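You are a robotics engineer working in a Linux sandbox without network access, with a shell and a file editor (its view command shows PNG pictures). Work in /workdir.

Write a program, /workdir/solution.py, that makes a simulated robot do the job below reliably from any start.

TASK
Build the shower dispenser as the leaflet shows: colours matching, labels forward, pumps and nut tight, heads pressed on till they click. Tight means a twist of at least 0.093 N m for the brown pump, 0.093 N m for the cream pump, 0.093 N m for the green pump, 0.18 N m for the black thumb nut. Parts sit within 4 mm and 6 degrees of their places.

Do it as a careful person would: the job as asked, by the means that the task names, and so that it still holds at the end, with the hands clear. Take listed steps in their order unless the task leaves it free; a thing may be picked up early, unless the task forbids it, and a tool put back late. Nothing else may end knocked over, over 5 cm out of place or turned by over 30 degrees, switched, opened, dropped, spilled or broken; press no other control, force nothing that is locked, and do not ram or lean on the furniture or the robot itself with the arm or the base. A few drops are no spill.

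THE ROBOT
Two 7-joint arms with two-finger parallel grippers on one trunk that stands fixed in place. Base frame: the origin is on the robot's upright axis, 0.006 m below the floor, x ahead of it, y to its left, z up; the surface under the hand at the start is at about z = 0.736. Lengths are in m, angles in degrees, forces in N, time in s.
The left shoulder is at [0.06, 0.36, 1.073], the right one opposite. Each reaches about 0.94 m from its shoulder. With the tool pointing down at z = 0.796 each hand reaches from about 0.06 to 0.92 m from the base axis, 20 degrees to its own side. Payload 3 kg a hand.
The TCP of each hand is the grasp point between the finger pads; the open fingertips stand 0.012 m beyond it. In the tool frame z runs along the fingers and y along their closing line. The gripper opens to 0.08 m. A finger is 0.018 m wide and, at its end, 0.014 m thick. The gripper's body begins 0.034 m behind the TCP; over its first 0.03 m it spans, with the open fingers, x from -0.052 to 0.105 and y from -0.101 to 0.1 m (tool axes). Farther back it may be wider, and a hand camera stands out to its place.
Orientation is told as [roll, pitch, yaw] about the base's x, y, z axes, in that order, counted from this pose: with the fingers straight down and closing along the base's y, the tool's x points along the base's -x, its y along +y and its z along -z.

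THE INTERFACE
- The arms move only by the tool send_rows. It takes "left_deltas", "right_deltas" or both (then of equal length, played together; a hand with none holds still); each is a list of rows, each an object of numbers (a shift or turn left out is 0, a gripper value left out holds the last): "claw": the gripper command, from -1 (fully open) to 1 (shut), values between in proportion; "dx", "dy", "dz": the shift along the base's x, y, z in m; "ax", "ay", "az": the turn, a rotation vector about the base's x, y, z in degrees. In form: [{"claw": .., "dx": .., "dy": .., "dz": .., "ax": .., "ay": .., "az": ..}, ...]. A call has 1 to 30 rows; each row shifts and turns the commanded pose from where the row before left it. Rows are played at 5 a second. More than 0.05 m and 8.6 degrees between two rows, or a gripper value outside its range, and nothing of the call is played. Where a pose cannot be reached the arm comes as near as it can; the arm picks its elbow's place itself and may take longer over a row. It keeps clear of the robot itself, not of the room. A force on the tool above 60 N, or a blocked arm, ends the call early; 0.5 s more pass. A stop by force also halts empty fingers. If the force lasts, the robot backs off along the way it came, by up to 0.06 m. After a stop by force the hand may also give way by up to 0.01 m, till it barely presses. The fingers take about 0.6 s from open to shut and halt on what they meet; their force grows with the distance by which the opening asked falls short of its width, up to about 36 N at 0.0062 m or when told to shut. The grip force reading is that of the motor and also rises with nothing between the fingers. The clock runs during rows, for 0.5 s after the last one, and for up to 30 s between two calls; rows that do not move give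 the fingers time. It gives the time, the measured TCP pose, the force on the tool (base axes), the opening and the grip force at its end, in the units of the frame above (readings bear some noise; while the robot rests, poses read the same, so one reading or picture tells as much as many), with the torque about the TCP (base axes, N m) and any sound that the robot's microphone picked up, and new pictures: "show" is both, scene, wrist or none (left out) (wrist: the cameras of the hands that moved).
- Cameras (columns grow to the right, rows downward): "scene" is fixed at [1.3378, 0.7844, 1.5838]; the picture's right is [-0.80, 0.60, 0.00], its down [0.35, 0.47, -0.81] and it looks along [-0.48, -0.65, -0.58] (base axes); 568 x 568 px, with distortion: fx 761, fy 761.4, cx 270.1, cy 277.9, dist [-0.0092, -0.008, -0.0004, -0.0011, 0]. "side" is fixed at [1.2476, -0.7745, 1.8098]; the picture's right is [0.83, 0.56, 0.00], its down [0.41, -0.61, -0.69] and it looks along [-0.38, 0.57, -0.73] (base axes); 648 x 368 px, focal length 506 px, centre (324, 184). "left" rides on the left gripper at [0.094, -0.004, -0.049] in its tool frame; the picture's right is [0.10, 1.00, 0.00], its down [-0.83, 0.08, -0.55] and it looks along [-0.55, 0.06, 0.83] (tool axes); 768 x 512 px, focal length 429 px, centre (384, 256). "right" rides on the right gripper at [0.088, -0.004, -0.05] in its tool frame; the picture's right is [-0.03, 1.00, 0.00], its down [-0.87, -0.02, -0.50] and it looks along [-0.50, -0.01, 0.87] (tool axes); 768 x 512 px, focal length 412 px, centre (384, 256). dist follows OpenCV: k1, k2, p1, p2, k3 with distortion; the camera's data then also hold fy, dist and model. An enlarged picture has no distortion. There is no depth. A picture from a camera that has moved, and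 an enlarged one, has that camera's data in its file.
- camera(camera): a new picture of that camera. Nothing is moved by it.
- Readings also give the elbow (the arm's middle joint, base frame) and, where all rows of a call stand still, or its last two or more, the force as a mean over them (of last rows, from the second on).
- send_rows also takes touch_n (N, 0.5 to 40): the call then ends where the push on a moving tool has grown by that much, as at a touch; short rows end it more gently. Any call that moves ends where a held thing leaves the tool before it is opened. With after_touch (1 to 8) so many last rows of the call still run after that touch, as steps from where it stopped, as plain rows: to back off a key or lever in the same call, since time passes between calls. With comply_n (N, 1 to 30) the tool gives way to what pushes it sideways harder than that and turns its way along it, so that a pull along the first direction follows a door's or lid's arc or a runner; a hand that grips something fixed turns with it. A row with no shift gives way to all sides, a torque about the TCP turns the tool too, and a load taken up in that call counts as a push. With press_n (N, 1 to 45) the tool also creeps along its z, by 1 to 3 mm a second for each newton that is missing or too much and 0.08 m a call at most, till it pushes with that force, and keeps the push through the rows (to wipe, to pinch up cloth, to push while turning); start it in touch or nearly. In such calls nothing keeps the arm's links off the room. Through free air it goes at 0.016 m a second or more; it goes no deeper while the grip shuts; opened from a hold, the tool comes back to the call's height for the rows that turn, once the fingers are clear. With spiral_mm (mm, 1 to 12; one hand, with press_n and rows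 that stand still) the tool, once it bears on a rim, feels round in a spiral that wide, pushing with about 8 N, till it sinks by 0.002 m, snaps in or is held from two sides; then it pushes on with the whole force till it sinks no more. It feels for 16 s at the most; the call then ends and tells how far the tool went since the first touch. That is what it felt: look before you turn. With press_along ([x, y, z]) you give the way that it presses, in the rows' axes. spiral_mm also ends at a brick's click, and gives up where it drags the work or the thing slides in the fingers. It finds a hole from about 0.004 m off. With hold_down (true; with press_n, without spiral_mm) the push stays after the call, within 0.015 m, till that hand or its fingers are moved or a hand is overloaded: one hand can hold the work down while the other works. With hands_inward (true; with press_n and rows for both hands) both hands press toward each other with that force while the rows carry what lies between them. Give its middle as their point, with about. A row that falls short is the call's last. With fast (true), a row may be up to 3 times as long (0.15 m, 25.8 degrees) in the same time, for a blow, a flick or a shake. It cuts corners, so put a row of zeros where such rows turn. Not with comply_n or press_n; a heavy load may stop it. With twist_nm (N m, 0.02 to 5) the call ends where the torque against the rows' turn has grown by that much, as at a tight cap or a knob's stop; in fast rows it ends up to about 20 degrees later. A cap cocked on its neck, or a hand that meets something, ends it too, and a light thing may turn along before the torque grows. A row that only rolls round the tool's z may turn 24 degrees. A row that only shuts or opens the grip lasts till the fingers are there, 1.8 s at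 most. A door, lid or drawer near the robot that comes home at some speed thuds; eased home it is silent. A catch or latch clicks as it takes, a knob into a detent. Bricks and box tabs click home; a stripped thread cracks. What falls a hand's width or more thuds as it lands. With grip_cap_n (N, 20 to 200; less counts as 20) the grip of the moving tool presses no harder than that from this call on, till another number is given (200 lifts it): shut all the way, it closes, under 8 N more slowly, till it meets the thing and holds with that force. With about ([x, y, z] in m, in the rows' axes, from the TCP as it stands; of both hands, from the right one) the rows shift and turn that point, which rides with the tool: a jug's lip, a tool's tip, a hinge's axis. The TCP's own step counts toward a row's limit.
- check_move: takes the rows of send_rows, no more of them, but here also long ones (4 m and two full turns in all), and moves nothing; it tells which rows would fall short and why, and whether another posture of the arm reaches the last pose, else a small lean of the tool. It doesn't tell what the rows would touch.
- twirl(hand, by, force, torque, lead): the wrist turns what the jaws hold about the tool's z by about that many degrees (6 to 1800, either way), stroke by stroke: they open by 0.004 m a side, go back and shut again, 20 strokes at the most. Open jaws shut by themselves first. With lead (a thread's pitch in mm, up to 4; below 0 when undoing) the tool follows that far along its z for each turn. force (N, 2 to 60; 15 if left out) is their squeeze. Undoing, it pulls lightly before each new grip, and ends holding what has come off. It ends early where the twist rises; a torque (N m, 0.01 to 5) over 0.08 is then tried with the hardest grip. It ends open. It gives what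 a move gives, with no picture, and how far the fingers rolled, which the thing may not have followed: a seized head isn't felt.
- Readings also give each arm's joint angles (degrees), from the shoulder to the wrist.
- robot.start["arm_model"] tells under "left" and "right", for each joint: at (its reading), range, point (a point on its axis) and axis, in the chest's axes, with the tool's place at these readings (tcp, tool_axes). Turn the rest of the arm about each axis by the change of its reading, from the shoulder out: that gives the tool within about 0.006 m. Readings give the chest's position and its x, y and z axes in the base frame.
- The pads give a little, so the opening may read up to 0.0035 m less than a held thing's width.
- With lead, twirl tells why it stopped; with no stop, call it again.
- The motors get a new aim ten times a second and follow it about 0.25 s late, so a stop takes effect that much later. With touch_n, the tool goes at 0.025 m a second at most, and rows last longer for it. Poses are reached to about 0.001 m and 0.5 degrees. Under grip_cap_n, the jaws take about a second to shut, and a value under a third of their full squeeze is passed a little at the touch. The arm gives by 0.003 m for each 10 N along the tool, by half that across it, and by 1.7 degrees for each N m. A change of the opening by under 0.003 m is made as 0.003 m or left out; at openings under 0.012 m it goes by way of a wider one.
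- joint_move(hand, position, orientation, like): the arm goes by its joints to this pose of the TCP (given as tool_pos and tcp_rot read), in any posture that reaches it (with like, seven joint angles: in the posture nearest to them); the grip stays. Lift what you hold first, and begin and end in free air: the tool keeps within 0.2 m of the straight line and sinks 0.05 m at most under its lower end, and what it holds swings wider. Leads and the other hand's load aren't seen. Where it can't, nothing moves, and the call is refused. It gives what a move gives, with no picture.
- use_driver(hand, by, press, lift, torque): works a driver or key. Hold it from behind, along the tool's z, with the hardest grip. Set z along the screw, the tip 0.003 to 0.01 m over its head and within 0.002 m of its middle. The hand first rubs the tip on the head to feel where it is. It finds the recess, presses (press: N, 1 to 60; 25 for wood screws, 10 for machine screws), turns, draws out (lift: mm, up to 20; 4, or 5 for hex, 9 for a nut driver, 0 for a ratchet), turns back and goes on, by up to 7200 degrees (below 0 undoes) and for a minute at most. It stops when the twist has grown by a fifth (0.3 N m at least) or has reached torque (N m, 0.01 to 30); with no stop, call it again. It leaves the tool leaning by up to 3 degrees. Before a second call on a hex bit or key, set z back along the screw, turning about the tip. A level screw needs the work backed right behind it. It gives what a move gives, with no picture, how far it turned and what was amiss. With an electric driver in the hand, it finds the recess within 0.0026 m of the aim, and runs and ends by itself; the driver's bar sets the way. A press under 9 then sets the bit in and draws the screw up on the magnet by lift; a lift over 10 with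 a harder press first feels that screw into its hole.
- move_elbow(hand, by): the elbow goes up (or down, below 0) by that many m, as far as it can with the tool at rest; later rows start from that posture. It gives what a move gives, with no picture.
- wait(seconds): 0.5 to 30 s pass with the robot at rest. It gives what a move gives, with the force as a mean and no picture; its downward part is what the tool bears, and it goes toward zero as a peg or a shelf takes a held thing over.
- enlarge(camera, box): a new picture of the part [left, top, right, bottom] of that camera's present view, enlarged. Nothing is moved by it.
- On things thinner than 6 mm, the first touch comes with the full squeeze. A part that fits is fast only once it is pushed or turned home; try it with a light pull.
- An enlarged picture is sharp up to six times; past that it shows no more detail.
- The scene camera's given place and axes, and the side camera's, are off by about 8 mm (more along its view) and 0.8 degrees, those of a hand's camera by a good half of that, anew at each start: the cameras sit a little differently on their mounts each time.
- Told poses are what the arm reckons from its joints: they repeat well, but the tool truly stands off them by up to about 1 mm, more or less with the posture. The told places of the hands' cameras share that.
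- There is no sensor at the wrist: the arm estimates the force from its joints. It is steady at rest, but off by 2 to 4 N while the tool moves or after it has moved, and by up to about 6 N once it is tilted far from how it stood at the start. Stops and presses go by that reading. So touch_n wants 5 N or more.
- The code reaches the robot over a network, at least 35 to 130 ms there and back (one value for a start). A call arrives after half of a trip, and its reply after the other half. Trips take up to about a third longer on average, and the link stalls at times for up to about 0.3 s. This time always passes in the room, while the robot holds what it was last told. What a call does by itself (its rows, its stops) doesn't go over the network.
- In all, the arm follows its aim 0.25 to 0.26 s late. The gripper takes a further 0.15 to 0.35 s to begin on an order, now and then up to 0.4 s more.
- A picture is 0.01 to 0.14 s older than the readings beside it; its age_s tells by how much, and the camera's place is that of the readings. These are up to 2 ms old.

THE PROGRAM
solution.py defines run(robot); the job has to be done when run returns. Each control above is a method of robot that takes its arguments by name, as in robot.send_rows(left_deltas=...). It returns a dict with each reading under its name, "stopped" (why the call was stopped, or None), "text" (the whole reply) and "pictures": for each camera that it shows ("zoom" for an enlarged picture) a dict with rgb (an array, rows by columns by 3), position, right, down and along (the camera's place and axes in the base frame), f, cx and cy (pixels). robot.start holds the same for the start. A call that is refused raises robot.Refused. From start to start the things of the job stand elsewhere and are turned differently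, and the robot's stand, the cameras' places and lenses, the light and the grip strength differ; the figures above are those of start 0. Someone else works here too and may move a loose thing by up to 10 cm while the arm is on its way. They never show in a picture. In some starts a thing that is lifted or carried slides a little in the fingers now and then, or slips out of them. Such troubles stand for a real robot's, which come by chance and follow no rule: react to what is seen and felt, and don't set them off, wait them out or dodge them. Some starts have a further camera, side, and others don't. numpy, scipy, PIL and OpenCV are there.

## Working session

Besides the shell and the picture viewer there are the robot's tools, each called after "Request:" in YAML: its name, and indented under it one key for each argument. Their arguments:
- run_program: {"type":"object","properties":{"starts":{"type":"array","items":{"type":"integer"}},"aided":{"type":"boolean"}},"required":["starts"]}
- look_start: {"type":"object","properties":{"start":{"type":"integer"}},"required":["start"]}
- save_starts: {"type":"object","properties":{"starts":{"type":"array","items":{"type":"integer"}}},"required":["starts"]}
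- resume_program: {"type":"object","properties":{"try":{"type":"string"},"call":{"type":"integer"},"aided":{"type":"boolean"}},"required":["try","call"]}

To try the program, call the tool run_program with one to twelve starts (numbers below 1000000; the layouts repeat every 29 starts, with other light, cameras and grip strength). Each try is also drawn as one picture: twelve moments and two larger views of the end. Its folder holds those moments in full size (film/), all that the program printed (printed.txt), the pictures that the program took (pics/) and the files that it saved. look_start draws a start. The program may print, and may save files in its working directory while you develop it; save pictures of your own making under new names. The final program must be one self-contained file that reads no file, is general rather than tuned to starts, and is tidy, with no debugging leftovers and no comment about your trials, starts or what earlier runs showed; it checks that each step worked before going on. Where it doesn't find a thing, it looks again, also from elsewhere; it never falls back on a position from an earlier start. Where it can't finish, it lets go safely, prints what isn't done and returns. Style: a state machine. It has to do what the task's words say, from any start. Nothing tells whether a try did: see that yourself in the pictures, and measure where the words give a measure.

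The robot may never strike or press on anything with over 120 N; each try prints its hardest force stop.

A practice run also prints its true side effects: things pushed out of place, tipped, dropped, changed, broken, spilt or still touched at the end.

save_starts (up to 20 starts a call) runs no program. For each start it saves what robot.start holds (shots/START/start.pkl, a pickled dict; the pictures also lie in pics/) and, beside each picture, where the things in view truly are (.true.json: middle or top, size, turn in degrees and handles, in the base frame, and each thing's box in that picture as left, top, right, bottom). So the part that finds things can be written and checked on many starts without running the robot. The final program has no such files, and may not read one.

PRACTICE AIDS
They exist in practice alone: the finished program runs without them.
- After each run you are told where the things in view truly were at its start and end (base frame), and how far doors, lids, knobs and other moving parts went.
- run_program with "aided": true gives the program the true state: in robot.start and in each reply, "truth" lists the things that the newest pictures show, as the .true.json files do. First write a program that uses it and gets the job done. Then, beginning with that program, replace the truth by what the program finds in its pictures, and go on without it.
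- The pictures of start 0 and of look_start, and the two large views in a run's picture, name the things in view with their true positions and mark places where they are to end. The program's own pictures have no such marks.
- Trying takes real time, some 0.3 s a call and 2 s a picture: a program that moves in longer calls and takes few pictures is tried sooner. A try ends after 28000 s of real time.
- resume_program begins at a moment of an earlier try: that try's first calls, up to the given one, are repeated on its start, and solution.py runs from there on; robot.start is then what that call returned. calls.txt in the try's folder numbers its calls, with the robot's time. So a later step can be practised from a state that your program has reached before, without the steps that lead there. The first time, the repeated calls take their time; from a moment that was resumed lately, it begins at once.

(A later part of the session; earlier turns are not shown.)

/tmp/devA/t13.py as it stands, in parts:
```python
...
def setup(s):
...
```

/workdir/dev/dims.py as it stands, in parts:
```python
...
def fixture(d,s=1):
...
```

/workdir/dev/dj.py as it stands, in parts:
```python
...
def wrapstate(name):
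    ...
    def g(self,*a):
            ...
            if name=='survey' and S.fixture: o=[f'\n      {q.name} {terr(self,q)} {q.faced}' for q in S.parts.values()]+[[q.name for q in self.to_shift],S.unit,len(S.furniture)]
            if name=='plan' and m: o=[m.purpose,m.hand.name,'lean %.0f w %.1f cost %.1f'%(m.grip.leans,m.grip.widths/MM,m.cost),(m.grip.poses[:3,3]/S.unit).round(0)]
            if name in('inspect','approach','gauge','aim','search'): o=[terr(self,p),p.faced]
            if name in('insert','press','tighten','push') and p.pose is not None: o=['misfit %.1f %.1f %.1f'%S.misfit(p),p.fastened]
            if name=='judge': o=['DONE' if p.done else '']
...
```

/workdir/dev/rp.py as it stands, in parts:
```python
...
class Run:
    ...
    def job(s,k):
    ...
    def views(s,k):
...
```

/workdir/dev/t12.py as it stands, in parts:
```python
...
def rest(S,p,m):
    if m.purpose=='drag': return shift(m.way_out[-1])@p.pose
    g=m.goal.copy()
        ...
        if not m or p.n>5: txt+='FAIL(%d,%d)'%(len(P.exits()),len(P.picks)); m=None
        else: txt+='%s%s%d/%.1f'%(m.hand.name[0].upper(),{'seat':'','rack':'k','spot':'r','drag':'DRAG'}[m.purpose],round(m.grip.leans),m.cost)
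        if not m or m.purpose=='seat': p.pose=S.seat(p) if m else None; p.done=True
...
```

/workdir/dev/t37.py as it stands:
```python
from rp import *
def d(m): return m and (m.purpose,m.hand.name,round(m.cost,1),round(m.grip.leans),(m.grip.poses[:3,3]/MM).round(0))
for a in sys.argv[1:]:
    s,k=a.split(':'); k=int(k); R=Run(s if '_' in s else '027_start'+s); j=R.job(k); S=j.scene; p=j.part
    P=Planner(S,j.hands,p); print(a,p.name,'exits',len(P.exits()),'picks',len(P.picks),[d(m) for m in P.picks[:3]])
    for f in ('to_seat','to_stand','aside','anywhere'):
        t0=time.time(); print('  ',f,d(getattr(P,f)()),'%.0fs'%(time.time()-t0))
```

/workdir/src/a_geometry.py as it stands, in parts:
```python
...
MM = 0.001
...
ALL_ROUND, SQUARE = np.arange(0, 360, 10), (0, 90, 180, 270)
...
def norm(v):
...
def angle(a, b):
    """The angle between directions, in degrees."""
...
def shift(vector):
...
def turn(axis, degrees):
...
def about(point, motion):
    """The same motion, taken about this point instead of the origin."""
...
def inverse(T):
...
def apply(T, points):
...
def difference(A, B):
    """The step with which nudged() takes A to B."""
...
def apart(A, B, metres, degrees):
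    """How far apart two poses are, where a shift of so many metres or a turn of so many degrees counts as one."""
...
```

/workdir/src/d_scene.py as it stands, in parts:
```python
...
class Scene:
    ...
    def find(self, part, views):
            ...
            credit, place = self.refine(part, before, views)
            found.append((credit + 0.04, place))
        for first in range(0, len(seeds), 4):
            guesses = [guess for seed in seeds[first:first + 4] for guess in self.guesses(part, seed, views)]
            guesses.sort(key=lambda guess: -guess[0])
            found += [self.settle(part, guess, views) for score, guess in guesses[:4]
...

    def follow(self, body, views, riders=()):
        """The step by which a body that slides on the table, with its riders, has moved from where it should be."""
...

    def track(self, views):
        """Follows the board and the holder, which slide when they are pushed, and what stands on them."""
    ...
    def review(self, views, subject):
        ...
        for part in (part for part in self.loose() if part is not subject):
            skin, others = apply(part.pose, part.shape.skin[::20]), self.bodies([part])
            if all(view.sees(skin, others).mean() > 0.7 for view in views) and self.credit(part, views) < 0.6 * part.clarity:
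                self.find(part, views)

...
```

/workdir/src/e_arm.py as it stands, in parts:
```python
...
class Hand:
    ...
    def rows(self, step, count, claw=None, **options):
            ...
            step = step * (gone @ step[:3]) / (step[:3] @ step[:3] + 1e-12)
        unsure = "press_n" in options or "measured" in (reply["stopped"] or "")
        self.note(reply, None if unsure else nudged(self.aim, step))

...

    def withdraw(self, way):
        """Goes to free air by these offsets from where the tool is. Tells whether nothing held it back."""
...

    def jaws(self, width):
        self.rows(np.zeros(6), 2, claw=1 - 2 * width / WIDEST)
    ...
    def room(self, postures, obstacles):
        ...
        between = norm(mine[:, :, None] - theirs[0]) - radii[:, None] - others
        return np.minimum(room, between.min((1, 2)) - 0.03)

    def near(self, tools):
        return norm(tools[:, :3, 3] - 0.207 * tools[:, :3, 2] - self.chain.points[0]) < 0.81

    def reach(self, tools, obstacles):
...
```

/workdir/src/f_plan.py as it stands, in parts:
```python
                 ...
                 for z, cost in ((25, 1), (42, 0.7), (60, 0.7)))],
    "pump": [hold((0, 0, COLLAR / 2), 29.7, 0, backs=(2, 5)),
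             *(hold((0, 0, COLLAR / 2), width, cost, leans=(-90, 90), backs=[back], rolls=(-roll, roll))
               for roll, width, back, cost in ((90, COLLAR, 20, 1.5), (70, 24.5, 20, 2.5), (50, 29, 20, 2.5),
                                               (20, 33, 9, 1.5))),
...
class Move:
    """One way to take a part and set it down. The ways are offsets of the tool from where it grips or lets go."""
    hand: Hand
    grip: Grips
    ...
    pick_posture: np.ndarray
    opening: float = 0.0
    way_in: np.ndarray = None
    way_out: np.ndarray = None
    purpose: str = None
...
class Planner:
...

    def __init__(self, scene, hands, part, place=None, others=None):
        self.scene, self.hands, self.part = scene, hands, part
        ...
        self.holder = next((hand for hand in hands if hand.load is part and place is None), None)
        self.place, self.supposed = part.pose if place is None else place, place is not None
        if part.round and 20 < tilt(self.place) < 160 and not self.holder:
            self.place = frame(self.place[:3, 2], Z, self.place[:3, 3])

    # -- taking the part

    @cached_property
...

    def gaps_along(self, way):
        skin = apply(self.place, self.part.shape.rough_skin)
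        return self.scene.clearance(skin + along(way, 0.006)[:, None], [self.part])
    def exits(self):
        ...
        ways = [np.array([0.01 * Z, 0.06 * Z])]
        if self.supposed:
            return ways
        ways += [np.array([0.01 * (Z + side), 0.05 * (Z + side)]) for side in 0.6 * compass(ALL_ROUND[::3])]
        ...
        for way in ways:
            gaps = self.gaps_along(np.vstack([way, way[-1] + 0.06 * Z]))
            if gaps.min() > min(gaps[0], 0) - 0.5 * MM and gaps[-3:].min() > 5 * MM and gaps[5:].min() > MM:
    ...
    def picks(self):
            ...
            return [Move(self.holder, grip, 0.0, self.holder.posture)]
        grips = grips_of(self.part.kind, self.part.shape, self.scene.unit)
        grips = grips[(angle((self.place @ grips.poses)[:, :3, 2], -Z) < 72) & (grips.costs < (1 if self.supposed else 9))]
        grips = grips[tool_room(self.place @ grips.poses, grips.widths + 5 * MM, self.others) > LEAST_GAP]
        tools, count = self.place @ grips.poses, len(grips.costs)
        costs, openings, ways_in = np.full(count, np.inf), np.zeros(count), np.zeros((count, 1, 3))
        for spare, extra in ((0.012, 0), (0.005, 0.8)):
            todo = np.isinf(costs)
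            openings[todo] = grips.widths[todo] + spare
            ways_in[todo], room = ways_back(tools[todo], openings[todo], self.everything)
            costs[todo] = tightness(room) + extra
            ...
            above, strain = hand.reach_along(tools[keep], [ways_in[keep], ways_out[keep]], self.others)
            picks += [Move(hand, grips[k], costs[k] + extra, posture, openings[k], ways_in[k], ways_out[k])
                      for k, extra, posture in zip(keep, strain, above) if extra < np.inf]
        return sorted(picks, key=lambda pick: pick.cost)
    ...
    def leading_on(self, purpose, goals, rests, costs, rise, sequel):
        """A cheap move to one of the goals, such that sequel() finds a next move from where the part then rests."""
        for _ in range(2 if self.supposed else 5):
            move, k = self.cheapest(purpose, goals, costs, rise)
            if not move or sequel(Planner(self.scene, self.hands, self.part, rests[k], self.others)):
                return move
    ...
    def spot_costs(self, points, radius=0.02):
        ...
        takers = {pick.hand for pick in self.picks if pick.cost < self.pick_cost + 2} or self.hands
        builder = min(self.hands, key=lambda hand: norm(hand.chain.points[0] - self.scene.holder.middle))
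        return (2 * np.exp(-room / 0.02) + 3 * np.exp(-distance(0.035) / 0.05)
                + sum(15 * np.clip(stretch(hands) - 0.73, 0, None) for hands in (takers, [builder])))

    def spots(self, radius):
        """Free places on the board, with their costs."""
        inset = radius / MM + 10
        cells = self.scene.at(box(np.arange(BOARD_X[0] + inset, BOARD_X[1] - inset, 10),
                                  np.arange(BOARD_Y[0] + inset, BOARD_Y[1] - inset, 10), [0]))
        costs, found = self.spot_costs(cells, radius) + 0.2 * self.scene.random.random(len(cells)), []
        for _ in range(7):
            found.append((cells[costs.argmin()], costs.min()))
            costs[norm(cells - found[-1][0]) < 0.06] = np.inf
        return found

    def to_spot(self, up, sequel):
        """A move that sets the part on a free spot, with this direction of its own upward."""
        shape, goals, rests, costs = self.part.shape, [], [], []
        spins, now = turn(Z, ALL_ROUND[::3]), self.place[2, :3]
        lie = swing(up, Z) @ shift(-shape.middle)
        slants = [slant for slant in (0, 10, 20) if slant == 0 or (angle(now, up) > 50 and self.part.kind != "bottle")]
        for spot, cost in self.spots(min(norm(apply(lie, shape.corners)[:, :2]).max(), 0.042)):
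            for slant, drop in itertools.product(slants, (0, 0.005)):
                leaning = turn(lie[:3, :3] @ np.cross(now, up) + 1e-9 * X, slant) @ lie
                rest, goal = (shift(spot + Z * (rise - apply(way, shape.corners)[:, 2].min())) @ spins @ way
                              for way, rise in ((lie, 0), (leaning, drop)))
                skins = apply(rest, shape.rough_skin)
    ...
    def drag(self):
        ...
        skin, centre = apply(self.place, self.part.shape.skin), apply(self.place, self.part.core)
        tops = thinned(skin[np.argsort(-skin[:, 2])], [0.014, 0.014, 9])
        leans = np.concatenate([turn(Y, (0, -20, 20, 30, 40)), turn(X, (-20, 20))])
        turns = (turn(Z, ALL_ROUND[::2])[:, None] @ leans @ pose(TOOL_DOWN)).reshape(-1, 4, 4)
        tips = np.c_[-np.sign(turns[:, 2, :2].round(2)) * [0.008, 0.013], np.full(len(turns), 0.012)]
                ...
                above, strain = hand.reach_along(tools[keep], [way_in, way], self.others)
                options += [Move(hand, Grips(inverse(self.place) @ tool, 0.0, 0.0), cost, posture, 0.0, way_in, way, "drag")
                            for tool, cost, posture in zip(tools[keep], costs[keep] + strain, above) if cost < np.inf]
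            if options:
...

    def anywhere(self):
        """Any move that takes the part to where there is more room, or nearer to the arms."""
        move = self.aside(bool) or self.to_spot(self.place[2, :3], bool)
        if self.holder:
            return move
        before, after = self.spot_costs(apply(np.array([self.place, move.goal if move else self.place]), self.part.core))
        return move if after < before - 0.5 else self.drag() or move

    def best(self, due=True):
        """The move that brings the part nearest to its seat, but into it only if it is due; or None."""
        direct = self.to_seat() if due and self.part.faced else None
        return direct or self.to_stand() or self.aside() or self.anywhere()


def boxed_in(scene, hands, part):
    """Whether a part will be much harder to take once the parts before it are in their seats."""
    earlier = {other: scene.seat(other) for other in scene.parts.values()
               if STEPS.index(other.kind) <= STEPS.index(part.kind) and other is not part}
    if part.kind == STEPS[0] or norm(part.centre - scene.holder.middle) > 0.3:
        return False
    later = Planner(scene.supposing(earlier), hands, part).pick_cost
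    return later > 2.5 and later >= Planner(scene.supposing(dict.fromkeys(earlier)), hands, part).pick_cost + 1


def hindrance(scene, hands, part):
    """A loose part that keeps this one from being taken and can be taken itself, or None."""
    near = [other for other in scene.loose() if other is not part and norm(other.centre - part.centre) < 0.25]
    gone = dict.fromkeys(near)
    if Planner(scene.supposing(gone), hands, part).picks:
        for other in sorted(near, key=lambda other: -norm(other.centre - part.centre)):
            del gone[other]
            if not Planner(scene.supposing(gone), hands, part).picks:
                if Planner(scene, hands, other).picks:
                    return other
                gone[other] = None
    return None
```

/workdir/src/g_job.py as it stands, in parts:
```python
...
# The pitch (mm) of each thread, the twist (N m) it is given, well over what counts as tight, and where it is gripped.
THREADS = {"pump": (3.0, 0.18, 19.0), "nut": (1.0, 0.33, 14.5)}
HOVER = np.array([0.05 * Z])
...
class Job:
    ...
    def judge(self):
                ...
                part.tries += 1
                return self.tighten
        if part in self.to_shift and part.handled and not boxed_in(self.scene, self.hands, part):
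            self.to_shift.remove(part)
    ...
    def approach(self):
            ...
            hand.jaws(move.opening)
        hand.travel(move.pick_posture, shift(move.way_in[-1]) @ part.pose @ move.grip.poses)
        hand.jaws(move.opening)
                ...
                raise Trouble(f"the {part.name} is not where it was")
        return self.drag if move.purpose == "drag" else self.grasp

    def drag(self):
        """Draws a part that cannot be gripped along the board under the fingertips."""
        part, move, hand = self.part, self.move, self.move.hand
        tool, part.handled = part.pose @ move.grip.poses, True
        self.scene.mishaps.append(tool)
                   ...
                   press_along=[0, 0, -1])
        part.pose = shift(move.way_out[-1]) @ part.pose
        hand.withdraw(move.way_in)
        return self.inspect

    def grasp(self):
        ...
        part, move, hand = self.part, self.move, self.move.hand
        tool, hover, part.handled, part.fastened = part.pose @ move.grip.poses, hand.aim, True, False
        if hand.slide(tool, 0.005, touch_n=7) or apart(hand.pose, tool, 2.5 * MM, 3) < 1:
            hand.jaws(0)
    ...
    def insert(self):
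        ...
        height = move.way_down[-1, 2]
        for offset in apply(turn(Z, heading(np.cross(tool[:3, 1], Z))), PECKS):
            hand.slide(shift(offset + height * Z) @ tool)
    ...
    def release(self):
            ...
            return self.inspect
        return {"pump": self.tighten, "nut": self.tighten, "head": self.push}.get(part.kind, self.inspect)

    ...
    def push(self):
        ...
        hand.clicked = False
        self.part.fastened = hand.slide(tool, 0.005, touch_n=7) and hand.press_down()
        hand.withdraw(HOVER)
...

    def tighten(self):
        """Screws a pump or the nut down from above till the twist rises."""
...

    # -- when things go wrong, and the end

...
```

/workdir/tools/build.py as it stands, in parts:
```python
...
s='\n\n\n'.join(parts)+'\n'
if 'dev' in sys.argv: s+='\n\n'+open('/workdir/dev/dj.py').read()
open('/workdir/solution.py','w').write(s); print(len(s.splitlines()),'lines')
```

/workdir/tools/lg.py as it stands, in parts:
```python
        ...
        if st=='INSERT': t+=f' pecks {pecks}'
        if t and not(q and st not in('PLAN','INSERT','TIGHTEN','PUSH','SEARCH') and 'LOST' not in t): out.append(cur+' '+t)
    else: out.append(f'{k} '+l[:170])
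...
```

```bash
cd /workdir/tools; cat > /tmp/e1.py <<'E'
from ed import *
sub('f_plan','''    "pump": [hold((0, 0, COLLAR / 2), 29.7, 0, backs=(2, 5)),
''','''    "pump": [hold((0, 0, COLLAR / 2), 29.7, 0, backs=(2, 5)),
             hold((0, 0, 13), 29.7, 0.3, leans=np.arange(-50, 51, 10), backs=[5]),
''',
'''    opening: float = 0.0
    way_in: np.ndarray = None
''','''    entry: np.ndarray = None
    opening: float = 0.0
    way_in: np.ndarray = None
''',
'''    """One way to take a part and set it down. The ways are offsets of the tool from where it grips or lets go."""
''','''    """One way to take a part and set it down. entry is the tool's pose in the part's frame before the fingers shut.
    The ways are offsets of the tool from where it grips or lets go."""
''',
'''            picks += [Move(hand, grips[k], costs[k] + extra, posture, openings[k], ways_in[k], ways_out[k])
                      for k, extra, posture in zip(keep, strain, above) if extra < np.inf]''',
'''            picks += [Move(hand, grips[k], cost, posture, grips.poses[k], openings[k], ways_in[k], ways_out[k])
                      for k, cost, posture in zip(keep, costs[keep] + strain, above) if cost < np.inf]''',
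'''                options += [Move(hand, Grips(inverse(self.place) @ tool, 0.0, 0.0), cost, posture, 0.0, way_in, way, "drag")
''','''                options += [Move(hand, None, cost, posture, inverse(self.place) @ tool, 0.0, way_in, way, "drag")
''',
'''        tops = thinned(skin[np.argsort(-skin[:, 2])], [0.014, 0.014, 9])
''','''        tops = thinned(skin[np.argsort(-skin[:, 2])], [0.014, 0.014, 9])
        tops = tops[(tops[:, 2] > tops[:, 2].max() - 5 * MM) | (self.part.kind != "pump")]
''')
between('f_plan','    def anywhere(self):','def boxed_in','''    def anywhere(self):
        """Any move that takes the part to where there is more room, or nearer to the arms."""
        move = self.aside(bool) or self.to_spot(self.place[2, :3], bool)
        if self.holder or not move:
            return move
        before, after = self.spot_costs(apply(np.array([self.place, move.goal]), self.part.core))
        return move if after < before - 0.5 else self.drag() or move

    def swivel(self):
        """A move that takes a lying pump askew by its tube or stem, so that it swivels as the fingers shut."""
        moves = []
        for yaw, z in itertools.product((15, -15, 30, -30, 45, -45), (-38, -50, -62, 37)):
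            pivot = apply(self.place, z * self.scene.unit * Z)
            swivelled = Planner(self.scene, self.hands, self.part, about(pivot, turn(Z, yaw)) @ self.place, self.others)
            if swivelled.gaps_along(np.array([MM * Z])).min() < min(self.gaps_along(np.array([MM * Z])).min(), 0) - 3 * MM:
                continue
            grips = grips_of(self.part.kind, self.part.shape, self.scene.unit)
            grips = grips[norm((swivelled.place @ grips.poses)[:, :3, 3] - pivot) < 4 * MM]
            swivelled.everything, swivelled.supposed = self.everything, False
            swivelled.picks = swivelled.picks_with(grips, 0.02 * np.tan(np.radians(abs(yaw))))
            move = swivelled.picks and swivelled.aside()
            if move:
                moves.append(replace(move, entry=inverse(self.place) @ swivelled.place @ move.entry))
            if len(moves) > 2:
                break
        return min(moves, key=lambda move: move.cost, default=None)

    def best(self, due=True):
        """The move that brings the part nearest to its seat, but into it only if it is due; or None."""
        move = self.to_seat() if due and self.part.faced else None
        move = move or self.to_stand() or self.aside() or self.anywhere()
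        if move or self.holder:
            return move
        return (self.swivel() if self.part.kind == "pump" else None) or self.drag()


''')
sub('f_plan','''        grips = grips_of(self.part.kind, self.part.shape, self.scene.unit)
        grips = grips[(angle((self.place @ grips.poses)[:, :3, 2], -Z) < 72) & (grips.costs < (1 if self.supposed else 9))]
''','''        grips = grips_of(self.part.kind, self.part.shape, self.scene.unit)
        return self.picks_with(grips[grips.costs < 1] if self.supposed else grips)

    def picks_with(self, grips, wider=0.0):
        """The picks that these grips allow, where the fingers have to open so much wider than usual."""
        grips = grips[angle((self.place @ grips.poses)[:, :3, 2], -Z) < 72]
''','''openings[todo] = grips.widths[todo] + spare
''','''openings[todo] = grips.widths[todo] + spare + wider
''')
between('f_plan','    def spots(self, radius):','    def to_spot(','''    def spots(self, radius):
        """Free places with their costs: on the board and, for small parts, on top of the rack or the fitted plate."""
        scene, inset, plate = self.scene, radius / MM + 10, self.scene.parts["plate", "steel"]
        cells = scene.at(box(np.arange(BOARD_X[0] + inset, BOARD_X[1] - inset, 10),
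                             np.arange(BOARD_Y[0] + inset, BOARD_Y[1] - inset, 10), [0]))
        costs, found = self.spot_costs(cells, radius) + 0.2 * scene.random.random(len(cells)), []
        for _ in range(16):
            found.append((cells[costs.argmin()], costs.min()))
            costs[norm(cells - found[-1][0]) < 0.06] = np.inf
        if self.part.kind in ("nut", "head"):
            found += [(ledge, 3.5) for ledge in scene.at((RACK_HOLES[1:] + RACK_HOLES[:-1]) / 2)]
            if scene.parts["nut", "black"].done:
                found += [(ledge, 3.5) for ledge in apply(plate.pose, box((-52, 52), [40], [PLATE]) * scene.unit)]
        spots, costs = map(np.array, zip(*found))
        turns = (turn(Z, ALL_ROUND[::3])[:, None] @ turn(Y, np.array([0, -0.75, 0.75]) * min(SEAT_LEAN[self.part.kind], 40)))
        tools = (shift(spots + 0.02 * Z)[:, None, None] @ turns @ pose(TOOL_DOWN)).reshape(-1, 4, 4)
        able = tool_room(tools, 0.04, self.others) > LEAST_GAP
        able[able] = np.isfinite(self.builder.reach(tools[able], self.others)[1])
        costs += 2.5 * ~able.reshape(len(spots), -1).any(1)
        return [(spots[k], costs[k]) for k in np.argsort(costs)[:7]]

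''')
sub('f_plan','''        builder = min(self.hands, key=lambda hand: norm(hand.chain.points[0] - self.scene.holder.middle))
''','','''for hands in (takers, [builder])))''','''for hands in (takers, [self.builder])))''',
'''        self.place, self.supposed = part.pose''','''        self.builder = min(hands, key=lambda hand: norm(hand.chain.points[0] - scene.seat(part)[:3, 3]))
        self.place, self.supposed = part.pose''')
sub('g_job','shift(move.way_in[-1]) @ part.pose @ move.grip.poses','shift(move.way_in[-1]) @ part.pose @ move.entry',
'tool, part.handled = part.pose @ move.grip.poses, True','tool, part.handled = part.pose @ move.entry, True',
'= part.pose @ move.grip.poses, hand.aim, True, False','= part.pose @ move.entry, hand.aim, True, False',
'heading(np.cross(tool[:3, 1], Z))), PECKS):','heading(np.cross(tool[:3, 1], Z))), PECKS[:7 + 6 * self.setbacks]):')
sub('e_arm','between.min((1, 2)) - 0.03)','between.min((1, 2)) - 0.1)',
'''        return norm(tools[:, :3, 3] - 0.207 * tools[:, :3, 2] - self.chain.points[0]) < 0.81
''','''        """Which tool poses put the wrist within the arm's length, and not in front of the other shoulder."""
        wrists = tools[:, :3, 3] - 0.207 * tools[:, :3, 2]
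        return (norm(wrists - self.chain.points[0]) < 0.81) & (norm(wrists - self.other.chain.points[0]) > 0.38)
''')
sub('/workdir/dev/dj.py',"if name=='plan' and m: o=[m.purpose,m.hand.name,'lean %.0f w %.1f cost %.1f'%(m.grip.leans,m.grip.widths/MM,m.cost),(m.grip.poses[:3,3]/S.unit).round(0)]",
"if name=='plan' and m: o=[m.purpose,m.hand.name,'lean %.0f w %.1f cost %.1f'%(m.grip.leans,m.grip.widths/MM,m.cost),(m.grip.poses[:3,3]/S.unit).round(0),'SWIVEL'*bool(m.entry is not None and apart(m.entry,m.grip.poses,MM,3)>1)] if m.grip else [m.purpose,m.hand.name,(m.way_out[-1]/MM).round()]")
sub('/workdir/dev/t12.py',"round(m.grip.leans),m.cost)","round(m.grip.leans) if m.grip else 0,m.cost)+'SW'*bool(m.grip and apart(m.entry,m.grip.poses,MM,3)>1)")
E
PYTHONPATH=. python /tmp/e1.py; cd ../dev; timeout 560 ../tools/par.sh t12.py 3 4 7 1
```

```text
3 87s !bpu:FAIL(8,0)(15s) !ghe:RDRAG0/1.5 !ghe:Rr20/1.6 cpu:R100/3.9 gpu:Rk50/4.3
4 93s !che:Lr20/2.4 !spl:RDRAG0/1.5 bbo:Rr100/1.8 bbo:Rr80/2.8 gpu:L70/4.0 bpu:Lk90/3.2 cpu:Lk70/5.0 ghe:Lr150/2.6 ghe:Lr140/2.3 ghe:Lr80/4.8
7 151s !che:Rr20/4.5 !ghe:Rr10/3.5(10s) !spl:RDRAG0/1.7 !ghe:Rr0/3.3(19s) !spl:Rr10/3.7 bpu:R80/3.7 cpu:Rr90/2.4 cpu:Rk70/1.9 gpu:Lr100/6.3 gpu:L90/3.9 bnu:Lr10/3.1 bhe:Lr10/3.0(14s)
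1 101s !ghe:Lr10/1.0 !spl:Rr35/5.3 !cpu:Lr90/7.3SW(11s) bpu:Lr100/3.5 cpu:Lk90/6.8 gpu:Lk90/5.8 bnu:Lr10/2.7 che:Lr10/2.7
```

```bash
cd /workdir/dev; export OPENBLAS_NUM_THREADS=1; cat > t43.py <<'E'
from t13 import *
S,H=setup(3); p=S.parts['pump','brown']; P=Planner(S,H,p); h=H[1]
print(apply(inverse(S.fixture.pose),apply(P.place,np.outer([42,0,-38,-66],Z)*S.unit)).round(3),S.unit)
for yaw, z in itertools.product((15, -15, 30, -30, 45, -45), (-38, -50, -62, 37)):
    pivot = apply(P.place, z * S.unit * Z); W=Planner(S,H,p,about(pivot, turn(Z, yaw)) @ P.place,P.others)
    g=grips_of(p.kind,p.shape,S.unit); g=g[norm((W.place @ g.poses)[:, :3, 3] - pivot) < 4 * MM]; g=g[angle((W.place@g.poses)[:,:3,2],-Z)<72]; n=len(g.costs)
    g=g[tool_room(W.place@g.poses,g.widths+5*MM,P.others)>LEAST_GAP]; T=W.place@g.poses
    if not len(T): continue
    w=norm(T[:,:3,3]-0.207*T[:,:3,2]-h.chain.points[0]); q,ok=h.chain.postures_for(T); st=h.chain.strain(q)+99*~ok
    print(yaw,z,(W.gaps_along(np.array([MM*Z])).min()/MM).round(),n,len(T),w.min().round(3),st.min().round(2),np.isfinite(h.reach(T,P.others)[1]).sum())
E
python t43.py; python t37.py 3:4
```

```text
[[0.263 0.028 0.016]
 [0.246 0.069 0.016]
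 [0.23  0.106 0.016]
 [0.218 0.134 0.016]] 0.0010634820054546252
15 -50 0.0 273 2 0.86 99.36 0
15 -62 0.0 273 7 0.772 99.28 0
-15 -38 0.0 312 14 0.786 0.21 3
-15 -50 0.0 273 16 0.799 0.45 5
-15 -62 0.0 273 14 0.774 0.16 1
-15 37 0.0 286 2 0.537 101.82 0
30 -50 -9.0 273 2 0.864 99.37 0
30 -62 -9.0 273 2 0.851 99.31 0
-30 -38 0.0 312 13 0.776 0.15 3
-30 -50 0.0 273 14 0.788 0.22 3
-30 -62 0.0 273 11 0.8 0.55 2
-30 37 0.0 286 2 0.538 101.82 0
45 -50 -5.0 273 2 0.856 99.34 0
45 -62 -4.0 273 4 0.837 99.27 0
-45 -38 0.0 312 3 0.83 99.32 0
-45 -50 0.0 273 8 0.809 99.3 0
-45 -62 0.0 273 7 0.788 0.23 3
3:4 brown pump exits 8 picks 0 []
   to_seat None 0s
   to_stand None 0s
   aside None 0s
   anywhere None 0s
```

```bash
cd /workdir/tools; cat > /tmp/e2.py <<'E'
from ed import *
between('f_plan','    def drag(self):','    def anywhere(self):','''    # -- sliding it

    def slides(self, purpose, tools, costs, opening, place):
        """Moves that slide the part from a place, with the tool at one of these poses; the most promising first."""
        way_in, centre = np.array([0.04 * Z]), apply(place, self.part.core)
        keep = np.any([hand.near(tools) for hand in self.hands], axis=0)
        keep &= self.scene.random.random(len(keep)) * keep.sum() < 2000
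        keep[keep] = way_room(tools[keep], opening, way_in, self.everything) > LEAST_GAP
        keep[keep] = np.min([hand.reach(tools[keep], self.others)[1] for hand in self.hands], axis=0) < np.inf
        tools, costs = tools[keep], costs[keep] + self.scene.dread(tools[keep])
        ways = np.concatenate([length * compass(ALL_ROUND) for length in (0.02, 0.03, 0.06, 0.1, 0.16)])[:, None]
        ways = ways[np.argsort(3 * norm(ways[:, 0]) + self.spot_costs(centre + ways[:, 0]))]
        while len(ways) and len(tools):
            way, ways, options = ways[0], ways[1:], []
            gaps = self.gaps_along(place, way + 0.3 * MM * Z)
            if gaps.min() < np.clip(gaps[0], -3 * MM, 0) - MM:
                continue
            keep = np.flatnonzero(way_room(tools, opening, np.vstack([way, way + way_in]), self.others) > 1.5 * MM)
            keep = keep[np.argsort(costs[keep])[:100]]
            for hand in self.hands:
                above, strain = hand.reach_along(tools[keep], [way_in, way], self.others)
                options += [Move(hand, None, cost, posture, inverse(self.place) @ tool, opening, way_in, way, purpose)
                            for tool, cost, posture in zip(tools[keep], costs[keep] + strain, above) if cost < np.inf]
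            if options:
                ways = ways[norm(ways - way)[:, 0] > 0.25 * norm(way[0])]
                yield replace(min(options, key=lambda move: move.cost), goal=shift(way[0]) @ place)

    def drag(self):
        """A move that presses on the part with shut fingers and draws it to where it is easier to take."""
        skin, centre = apply(self.place, self.part.shape.skin), apply(self.place, self.part.core)
        tops = thinned(skin[np.argsort(-skin[:, 2])], [0.014, 0.014, 9])
        tops = tops[(tops[:, 2] > tops[:, 2].max() - 5 * MM) | (self.part.kind != "pump")]
        leans = np.concatenate([turn(Y, (0, -20, 20, 30, 40)), turn(X, (-20, 20))])
        turns = (turn(Z, ALL_ROUND[::2])[:, None] @ leans @ pose(TOOL_DOWN)).reshape(-1, 4, 4)
        tips = np.c_[-np.sign(turns[:, 2, :2].round(2)) * [0.008, 0.013], np.full(len(turns), 0.012)]
        tools = (shift(tops + 3 * MM * Z)[:, None] @ turns @ shift(-tips)).reshape(-1, 4, 4)
        costs = np.add.outer(norm((tops - centre)[:, :2]) / 0.02, angle(turns[:, :3, 2], -Z) / 40).ravel()
        first = None
        for move in itertools.islice(self.slides("drag", tools, costs, 0.0, self.place), 12):
            if self.supposing(move.goal).picks:
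                return move
            first = first or move
        return first if first and self.gain(first) > 0.1 else None

    def shove(self):
        """A move that pinches a lying pump's tube or stem and slides the pump to where it can be lifted.

        The fingers may stand askew: the pump then swivels as they shut.
        """
        grips = grips_of(self.part.kind, self.part.shape, self.scene.unit)
        for yaw, z in itertools.product((0, 15, -15, 30, -30, 45, -45), (-50, 37)):
            pivot = apply(self.place, z * self.scene.unit * Z)
            place = about(pivot, turn(Z, yaw)) @ self.place
            tools = place @ grips.poses[grips.widths < 8 * MM]
            tools = tools[(norm(tools[:, :3, 3] - pivot) < 0.015) & (angle(tools[:, :3, 2], -Z) < 45)]
            opening = 0.018 + 0.03 * np.tan(np.radians(abs(yaw)))
            for move in itertools.islice(self.slides("shove", tools, angle(tools[:, :3, 2], -Z) / 40, opening, place), 5):
                if Planner(self.scene, self.hands, self.part, move.goal, self.others).picks:
                    return move
        return None

    # -- choosing

    def gain(self, move):
        return np.subtract(*self.spot_costs(apply(np.array([self.place, move.goal]), self.part.core)))

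''')
between('f_plan','    def anywhere(self):','def boxed_in','''    def anywhere(self):
        """Any move that takes the part to where there is more room, or nearer to the arms."""
        move = self.aside(bool) or self.to_spot(self.place[2, :3], bool)
        if self.holder or (move and self.gain(move) > 0.5):
            return move
        return (self.shove() if self.part.kind == "pump" and not move else None) or self.drag() or move

    def best(self, due=True):
        """The move that brings the part nearest to its seat, but into it only if it is due; or None."""
        direct = self.to_seat() if due and self.part.faced else None
        return direct or self.to_stand() or self.aside() or self.anywhere()


''')
sub('f_plan','''        return self.picks_with(grips[grips.costs < 1] if self.supposed else grips)

    def picks_with(self, grips, wider=0.0):
        """The picks that these grips allow, where the fingers have to open so much wider than usual."""
        grips = grips[angle((self.place @ grips.poses)[:, :3, 2], -Z) < 72]
''','''        grips = grips[grips.costs < 1] if self.hasty else grips
        grips = grips[angle((self.place @ grips.poses)[:, :3, 2], -Z) < 72]
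''','+ spare + wider','+ spare',
'''    def gaps_along(self, way):
        skin = apply(self.place,''','''    def gaps_along(self, place, way):
        skin = apply(place,''','self.gaps_along(np.vstack([way,','self.gaps_along(self.place, np.vstack([way,',
'''        if self.supposed:
''','''        if self.hasty:
''','2 if self.supposed else 5','2 if self.hasty else 5',
'sequel(Planner(self.scene, self.hands, self.part, rests[k], self.others))','sequel(self.supposing(rests[k]))',
'place=None, others=None):','place=None, others=None, hasty=False):',
'''        self.place, self.supposed = part.pose if place is None else place, place is not None
''','''        self.place, self.hasty = part.pose if place is None else place, hasty
''','''    # -- taking the part
''','''    def supposing(self, place):
        """A planner that tries only the plain ways of taking the part, from another place."""
        return Planner(self.scene, self.hands, self.part, place, self.others, hasty=True)

    # -- taking the part
''',
'''        shape, goals, rests, costs = self.part.shape, [], [], []
''','''        if not self.picks:
            return None
        shape, goals, rests, costs = self.part.shape, [], [], []
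''')
sub('g_job','''        return self.drag if move.purpose == "drag" else self.grasp
''','''        return {"drag": self.drag, "shove": self.shove}.get(move.purpose, self.grasp)
''','''        part.pose = shift(move.way_out[-1]) @ part.pose
        hand.withdraw(move.way_in)
        return self.inspect
''','''        part.pose = move.goal
        hand.withdraw(move.way_in)
        return self.inspect

    def shove(self):
        """Slides a part that cannot be lifted along the board between the fingers."""
        part, move, hand = self.part, self.move, self.move.hand
        tool, part.handled = part.pose @ move.entry, True
        self.scene.mishaps.append(tool)
        if not hand.enter(tool):
            raise Trouble(f"the hand met something on its way to the {part.name}")
        hand.jaws(0)
        hand.slide(shift(move.way_out[-1]) @ tool, 0.005, touch_n=8)
        hand.jaws(0.018)
        part.pose = move.goal
        hand.withdraw(move.way_in)
        return self.inspect
''','if hand.slide(tool, 0.005, touch_n=7) or apart(hand.pose, tool, 2.5 * MM, 3) < 1:','if hand.enter(tool):',
'hand.slide(tool, 0.005, touch_n=7) and hand.press_down()','hand.enter(tool) and hand.press_down()')
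sub('e_arm','''    def withdraw(self, way):''','''    def enter(self, goal):
        """Goes gently to a pose among the things. Tells whether it got there, or very nearly."""
        return self.slide(goal, 0.005, touch_n=7) or apart(self.pose, goal, 2.5 * MM, 3) < 1

    def withdraw(self, way):''')
sub('/workdir/dev/t12.py',"if m.purpose=='drag': return shift(m.way_out[-1])@p.pose","if not m.grip: return m.goal","'drag':'DRAG'}","'drag':'DRAG','shove':'SHOVE'}")
E
PYTHONPATH=. python /tmp/e2.py; cd ../dev; timeout 560 ../tools/par.sh t12.py 3 1;  OPENBLAS_NUM_THREADS=1 python t37.py 3:4 2>&1 | tail -4
```

```text
3 94s !bpu:RSHOVE0/0.4 !ghe:RDRAG0/1.4 !ghe:Rr20/1.6 cpu:R100/3.9 bpu:Rr90/3.9 gpu:Rk50/4.3
1 97s !ghe:Lr10/1.0 !spl:Rr35/5.3 !cpu:LDRAG0/0.9 bpu:Lr100/4.0 gpu:Lk90/5.8 bnu:Lr10/2.8 che:Lr10/2.7
   to_seat None 0s
   to_stand None 0s
   aside None 0s
   anywhere None 20s
```

```bash
cd /workdir/dev; export OPENBLAS_NUM_THREADS=1; cat > t43.py <<'E'
from rp import *
R=Run('027_start3'); j=R.job(4); S=j.scene; p=j.part; P=Planner(S,j.hands,p); B=inverse(S.fixture.pose)
for q in S.parts.values():
    if q.kind=='pump': print(q.name,(apply(B,apply(q.pose,np.outer([42,0,-66],Z)*S.unit))/MM).round().tolist())
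grips = grips_of(p.kind, p.shape, S.unit)
for yaw, z in itertools.product((0, 15, -15, 30, -30, 45, -45), (-50, 37)):
    pivot = apply(P.place, z * S.unit * Z)
    place = about(pivot, turn(Z, yaw)) @ P.place
    tools = place @ grips.poses[grips.widths < 8 * MM]
    tools = tools[(norm(tools[:, :3, 3] - pivot) < 0.015) & (angle(tools[:, :3, 2], -Z) < 45)]
    opening = 0.018 + 0.03 * np.tan(np.radians(abs(yaw)))
    print(yaw,z,len(tools),[((B[:2,:3]@m.way_out[0]/MM).round().tolist(),len(Planner(S,j.hands,p,m.goal,P.others).picks)) for m in itertools.islice(P.slides("shove", tools, angle(tools[:, :3, 2], -Z) / 40, opening, place), 25)])
E
python t43.py
```

```text
brown pump [[263.0, 27.0, 15.0], [246.0, 68.0, 15.0], [218.0, 133.0, 15.0]]
cream pump [[128.0, -62.0, 16.0], [161.0, -32.0, 16.0], [213.0, 15.0, 16.0]]
green pump [[292.0, 32.0, 16.0], [301.0, 75.0, 16.0], [316.0, 144.0, 17.0]]
0 -50 380 []
0 37 252 []
15 -50 380 []
15 37 252 []
-15 -50 380 [([-20.0, -2.0], 0), ([-24.0, -18.0], 0), ([-11.0, -17.0], 0), ([-29.0, -9.0], 0), ([-19.0, 5.0], 0), ([-9.0, 18.0], 1), ([15.0, -14.0], 6), ([-29.0, 7.0], 0), ([-15.0, 14.0], 0), ([-16.0, -12.0], 0), ([18.0, -8.0], 3), ([21.0, 22.0], 2), ([30.0, -2.0], 1), ([8.0, 18.0], 1), ([20.0, -1.0], 1), ([29.0, 9.0], 0), ([28.0, -12.0], 5), ([14.0, 15.0], 0), ([18.0, 9.0], 0), ([1.0, 20.0], 2)]
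-15 37 252 []
30 -50 380 []
30 37 252 []
-30 -50 380 [([15.0, -14.0], 0), ([-14.0, -15.0], 0), ([-19.0, -6.0], 0), ([-30.0, -3.0], 0), ([-19.0, 5.0], 0), ([-29.0, 7.0], 0), ([-27.0, -13.0], 0), ([25.0, -17.0], 10), ([18.0, -8.0], 0), ([-9.0, 18.0], 0), ([-2.0, 20.0], 0), ([14.0, 15.0], 0), ([-15.0, 14.0], 0), ([8.0, 18.0], 2), ([30.0, -2.0], 2), ([21.0, 22.0], 3), ([27.0, 13.0], 1), ([19.0, 6.0], 0), ([20.0, -1.0], 0)]
-30 37 252 []
45 -50 380 []
45 37 252 []
-45 -50 380 [([30.0, 3.0], 0), ([19.0, -5.0], 0), ([20.0, 2.0], 0)]
-45 37 252 []
```

```bash
cd /workdir/tools; cat > /tmp/e3.py <<'E'
from ed import *
sub('f_plan','''            for move in itertools.islice(self.slides("shove", tools, angle(tools[:, :3, 2], -Z) / 40, opening, place), 5):
                if Planner(self.scene, self.hands, self.part, move.goal, self.others).picks:
                    return move
''','''            moves = self.slides("shove", tools, angle(tools[:, :3, 2], -Z) / 40, opening, place)
            moves = list(itertools.islice(moves, 25))
            picks = [len(Planner(self.scene, self.hands, self.part, move.goal, self.others).picks) for move in moves]
            if any(picks):
                return moves[np.argmax(picks)]
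''')
between('g_job','    def tighten(self):','    # -- when things go wrong','''    def screw(self):
        """Runs a pump or the nut down its thread from above, and twists it tight."""
        scene, part = self.scene, self.part
        lead, torque, height = THREADS[part.kind]
        opening, above = np.ptp(part.shape.solids[0][:, 0]) + 0.012, max(scene.misfit(part)[1], 0) * scene.unit
        hand, tool = self.hover(part.pose[:3, 3] + height * scene.unit * Z, opening)
        if not hand.enter(tool):
            raise Trouble(f"the fingers met something on their way to the {part.name}")
        left, part.fastened = 360 * (above + 2 * MM) / (lead * MM) + 180, False
        while left > 30 and not part.fastened:
            left -= max(hand.twirl(min(left, 1800), lead), 90)
            if "twist" in hand.stopped:
                hand.slide(pose(tool[:3, :3], hand.aim[:3, 3]))
                part.fastened = hand.wring(torque, opening)
            elif hand.stopped:
                break
        part.pose = shift(part.pose[:3, 3] - np.clip(tool[2, 3] - hand.pose[2, 3], 0, above) * Z)
        hand.jaws(opening)
        hand.withdraw(HOVER)
        return self.inspect

''')
sub('g_job','return self.tighten\n','return self.screw\n','{"pump": self.tighten, "nut": self.tighten,','{"pump": self.screw, "nut": self.screw,',
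'"nut": (1.0, 0.33, 14.5)','"nut": (1.0, 0.3, 14.5)','(3.0, 0.18, 19.0)','(3.0, 0.17, 19.0)')
sub('e_arm','''    def jaws(self, width):''','''    def twirl(self, degrees, lead):
        """Runs what is between the fingers down its thread till it gets stiff. Gives the angle that it went."""
        reply = self.robot.twirl(hand=self.name, by=float(degrees), force=20, torque=0.08, lead=lead)
        self.note(reply)
        return reply["fingers rolled"]

    def wring(self, torque, opening):
        """Grips and twists, bearing down so that the work does not turn along. Tells whether the torque was reached."""
        self.jaws(0)
        level = self.aim[:3, 3]
        self.slide(shift(-8 * MM * Z) @ self.aim, 0.002, touch_n=9)
        for _ in range(2):
            self.rows(np.r_[0, 0, 0, np.radians(-60) * Z], 30, twist_nm=torque)
            if self.stopped:
                break
        tight = "twist" in self.stopped
        self.slide(pose(self.aim[:3, :3], level))
        self.jaws(opening)
        return tight

    def jaws(self, width):''',
'''        unsure = "press_n" in options or "measured" in (reply["stopped"] or "")
''','''        unsure = {"press_n", "twist_nm"} & set(options) or "measured" in (reply["stopped"] or "")
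''')
sub('d_scene','''            found.append((credit + 0.04, place))
''','''            found.append((credit + 0.04, place))
        if part.handled and found[-1][0] < part.clarity:
            found += [self.refine(part, shift(rise * MM * Z) @ self.seat(part), views) for rise in (0, 5, 10)]
''')
between('d_scene','    def follow(self','    def track(self','''    def in_view(self, body, view):
        skin = apply(body.pose, body.shape.skin[::len(body.shape.skin) // 100 + 1])
        return view.sees(skin, self.bodies([body])).mean() > 0.7

    def follow(self, body, views, riders=()):
        """The step by which a body that slides on the table, with its riders, has moved from where it should be."""
        others, before = [other for other in self.bodies() if other is not body], body.pose
        places = [(agreement(body, views, others), before)]
        for reaches in ((4, 2.5, 1.5), (25, 15, 8, 4, 2)):
            fit(body, views, reaches, others, NUDGED if reaches[0] < 10 else LEVEL, riders=riders)
            places.append((agreement(body, views, others) - 0.15 * (reaches[0] > 10), body.pose))
            if places[-1][0] > 0.55:
                break
        body.move(difference(body.pose, before), riders)
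        if body is self.holder and max(score for score, _ in places) < 0.4 and any(self.in_view(body, v) for v in views):
            body.move(difference(before, self.scan(body, views, self.bodies([body, *riders]))), riders)
            fit(body, views, (10, 6, 4, 2), others, LEVEL, riders=riders)
            places.append((agreement(body, views, others) - 0.15, body.pose))
            body.move(difference(body.pose, before), riders)
        return difference(before, max(places, key=lambda item: item[0] * (item[0] > 0.4))[1])

    @staticmethod
    def scan(body, views, others):
        """A rough pose for a body that has been moved by up to a hand's width."""
        turns, found = about(body.middle, turn(Z, np.arange(-40, 41, 5))) @ body.pose, []
        moves = box(*[np.arange(-3, 4) * 6 * MM] * 2, [0])
        for offset in box(*[np.arange(-2, 3) * 42 * MM] * 2, [0]):
            scores = likeness(body.shape, shift(offset) @ turns, moves, views, others, 4 * MM)
            which, move = np.unravel_index(scores.argmax(), scores.shape)
            found.append((scores.max(), shift(offset + moves[move]) @ turns[which]))
        return max(found, key=lambda item: item[0])[1]

''')
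sub('d_scene','''            skin, others = apply(part.pose, part.shape.skin[::20]), self.bodies([part])
            if all(view.sees(skin, others).mean() > 0.7 for view in views) and self.credit(part, views) < 0.6 * part.clarity:
''','''            if all(self.in_view(part, view) for view in views) and self.credit(part, views) < 0.6 * part.clarity:
''')
sub('/workdir/dev/dj.py',"'tighten'","'screw'")
sub('/workdir/tools/lg.py',"'TIGHTEN'","'SCREW'")
E
PYTHONPATH=. python /tmp/e3.py; cd ../dev; export OPENBLAS_NUM_THREADS=1; cat > t44.py <<'E'
# holder re-find: displace the believed holder and track
from rp import *
rng=np.random.default_rng(0)
for s in (0,2):
    R=Run('027_start%d'%s); ks=[k for k,(n,_) in enumerate(R.snaps) if n=='inspect']; o=[]
    for k in ks[::2]:
        vs=R.views(k); j=R.job(k+1); S=j.scene; true=S.holder.pose; built=[p for p in S.parts.values() if p.done]
        a=agreement(S.holder,vs,S.bodies([S.holder])); iv=sum(S.in_view(S.holder,v) for v in vs)
        S.holder.move(np.r_[compass(rng.random()*360)*rng.uniform(0.04,0.1),0,0,rng.normal()*0.2],built); iv2=sum(S.in_view(S.holder,v) for v in vs)
        t0=time.time(); wrong=S.holder.pose; S.track(vs); e=norm(difference(true,S.holder.pose)[:3])/MM
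        o.append('%d a%.2f v%d%d %s %.0fs'%(k,a,iv,iv2,'ok' if e<2 else 'same' if apart(wrong,S.holder.pose,3*MM,2)<1 else 'BAD%.0f'%e,time.time()-t0))
    print(s,*o,sep=' | ')
E
python t44.py; timeout 300 ../tools/par.sh t12.py 3 1
```

```text
0 | 2 a0.88 v00 same 0s | 15 a0.86 v00 same 0s | 28 a0.78 v00 same 0s | 41 a0.00 v00 same 0s | 62 a0.74 v00 same 0s | 76 a0.80 v00 same 0s | 98 a0.75 v00 same 0s | 111 a0.73 v00 BAD82 0s | 134 a0.67 v00 same 0s | 155 a0.78 v00 same 0s | 178 a0.71 v00 same 1s | 192 a0.73 v00 same 0s | 205 a0.73 v00 same 0s | 220 a0.83 v00 same 0s | 234 a0.79 v00 same 0s | 248 a0.68 v00 same 0s | 270 a0.68 v00 same 1s
2 | 2 a0.82 v00 same 0s | 15 a0.79 v00 same 0s | 28 a0.00 v00 same 0s | 45 a0.74 v00 same 0s | 59 a0.76 v00 same 0s | 73 a0.57 v00 same 0s | 125 a0.74 v00 same 0s | 138 a0.70 v00 same 0s | 147 a0.71 v00 same 1s | 160 a0.68 v00 same 0s | 174 a0.69 v00 same 1s | 188 a0.76 v00 same 1s | 201 a0.65 v00 same 0s
3 129s !bpu:RSHOVE0/0.7(41s) !ghe:RDRAG0/1.4 !ghe:Rr20/1.6 cpu:R100/3.9 bpu:Rk60/2.5 gpu:Rk50/4.3
1 101s !ghe:Lr10/1.0 !spl:Rr35/5.3 !cpu:LDRAG0/0.9 bpu:Lr100/4.0 gpu:Lk90/5.8 bnu:Lr10/2.8 che:Lr10/2.7
```

```bash
cd /workdir/tools; cat > /tmp/e4.py <<'E'
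from ed import *
between('d_scene','    def in_view(self','    @staticmethod\n    def scan','''    def follow(self, body, views, riders=()):
        """The step by which a body that slides on the table, with its riders, has moved from where it should be."""
        def tried(start, reaches, freedom, doubt):
            body.move(difference(before, start), riders)
            fit(body, views, reaches, others, freedom, riders=riders)
            found = agreement(body, views, others) - doubt, body.pose
            body.move(difference(body.pose, before), riders)
            return found

        others, before = self.bodies([body]), body.pose
        places = [(max(agreement(body, views, others), 0.4), before), tried(before, (4, 2.5, 1.5), NUDGED, 0)]
        if places[-1][0] < 0.55 and any(view.sees(apply(before, body.shape.points)).mean() > 0.3 for view in views):
            places.append(tried(before, (25, 15, 8, 4, 2), LEVEL, 0.15))
            if places[-1][0] < 0.55 and body is self.holder:
                places.append(tried(self.scan(body, views, self.bodies([body, *riders])), (10, 6, 4, 2), LEVEL, 0.15))
        return difference(before, max(places, key=lambda item: item[0])[1])

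''')
sub('d_scene','''            if all(self.in_view(part, view) for view in views) and self.credit(part, views) < 0.6 * part.clarity:
''','''            skin, others = apply(part.pose, part.shape.skin[::20]), self.bodies([part])
            in_view = all(view.sees(skin, others).mean() > 0.7 for view in views)
            if in_view and self.credit(part, views) < 0.6 * part.clarity:
''')
E
PYTHONPATH=. python /tmp/e4.py; cd ../dev; export OPENBLAS_NUM_THREADS=1; sed -i 's/sum(S.in_view(S.holder,v) for v in vs)/sum(v.sees(apply(S.holder.pose,S.holder.shape.points)).mean()>0.3 for v in vs)/g' t44.py; python t44.py
```

```text
0 | 2 a0.88 v00 same 0s | 15 a0.86 v11 ok 1s | 28 a0.78 v21 ok 1s | 41 a0.00 v00 same 0s | 62 a0.74 v12 ok 1s | 76 a0.80 v02 same 1s | 98 a0.75 v21 ok 1s | 111 a0.73 v10 BAD82 0s | 134 a0.67 v22 ok 1s | 155 a0.78 v01 ok 1s | 178 a0.71 v22 ok 1s | 192 a0.73 v22 ok 1s | 205 a0.73 v00 same 0s | 220 a0.83 v01 ok 1s | 234 a0.79 v00 same 0s | 248 a0.68 v21 ok 1s | 270 a0.68 v22 same 1s
2 | 2 a0.82 v21 ok 1s | 15 a0.79 v00 same 0s | 28 a0.00 v00 same 0s | 45 a0.74 v11 same 1s | 59 a0.76 v10 same 0s | 73 a0.57 v01 same 1s | 125 a0.74 v22 ok 1s | 138 a0.70 v22 ok 1s | 147 a0.71 v02 ok 1s | 160 a0.68 v22 same 1s | 174 a0.69 v22 same 1s | 188 a0.76 v22 same 1s | 201 a0.65 v00 same 0s
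```

```bash
cd /workdir; python tools/build.py dev; python -m pyflakes solution.py 2>/dev/null | head; echo 10 > LIMIT; ls STOP 2>/dev/null; df -h /workdir | tail -1; du -sh runs
```

```text
2541 lines
/dev/vda        252G  3.6G   78G   5% /
1.8G	runs
```

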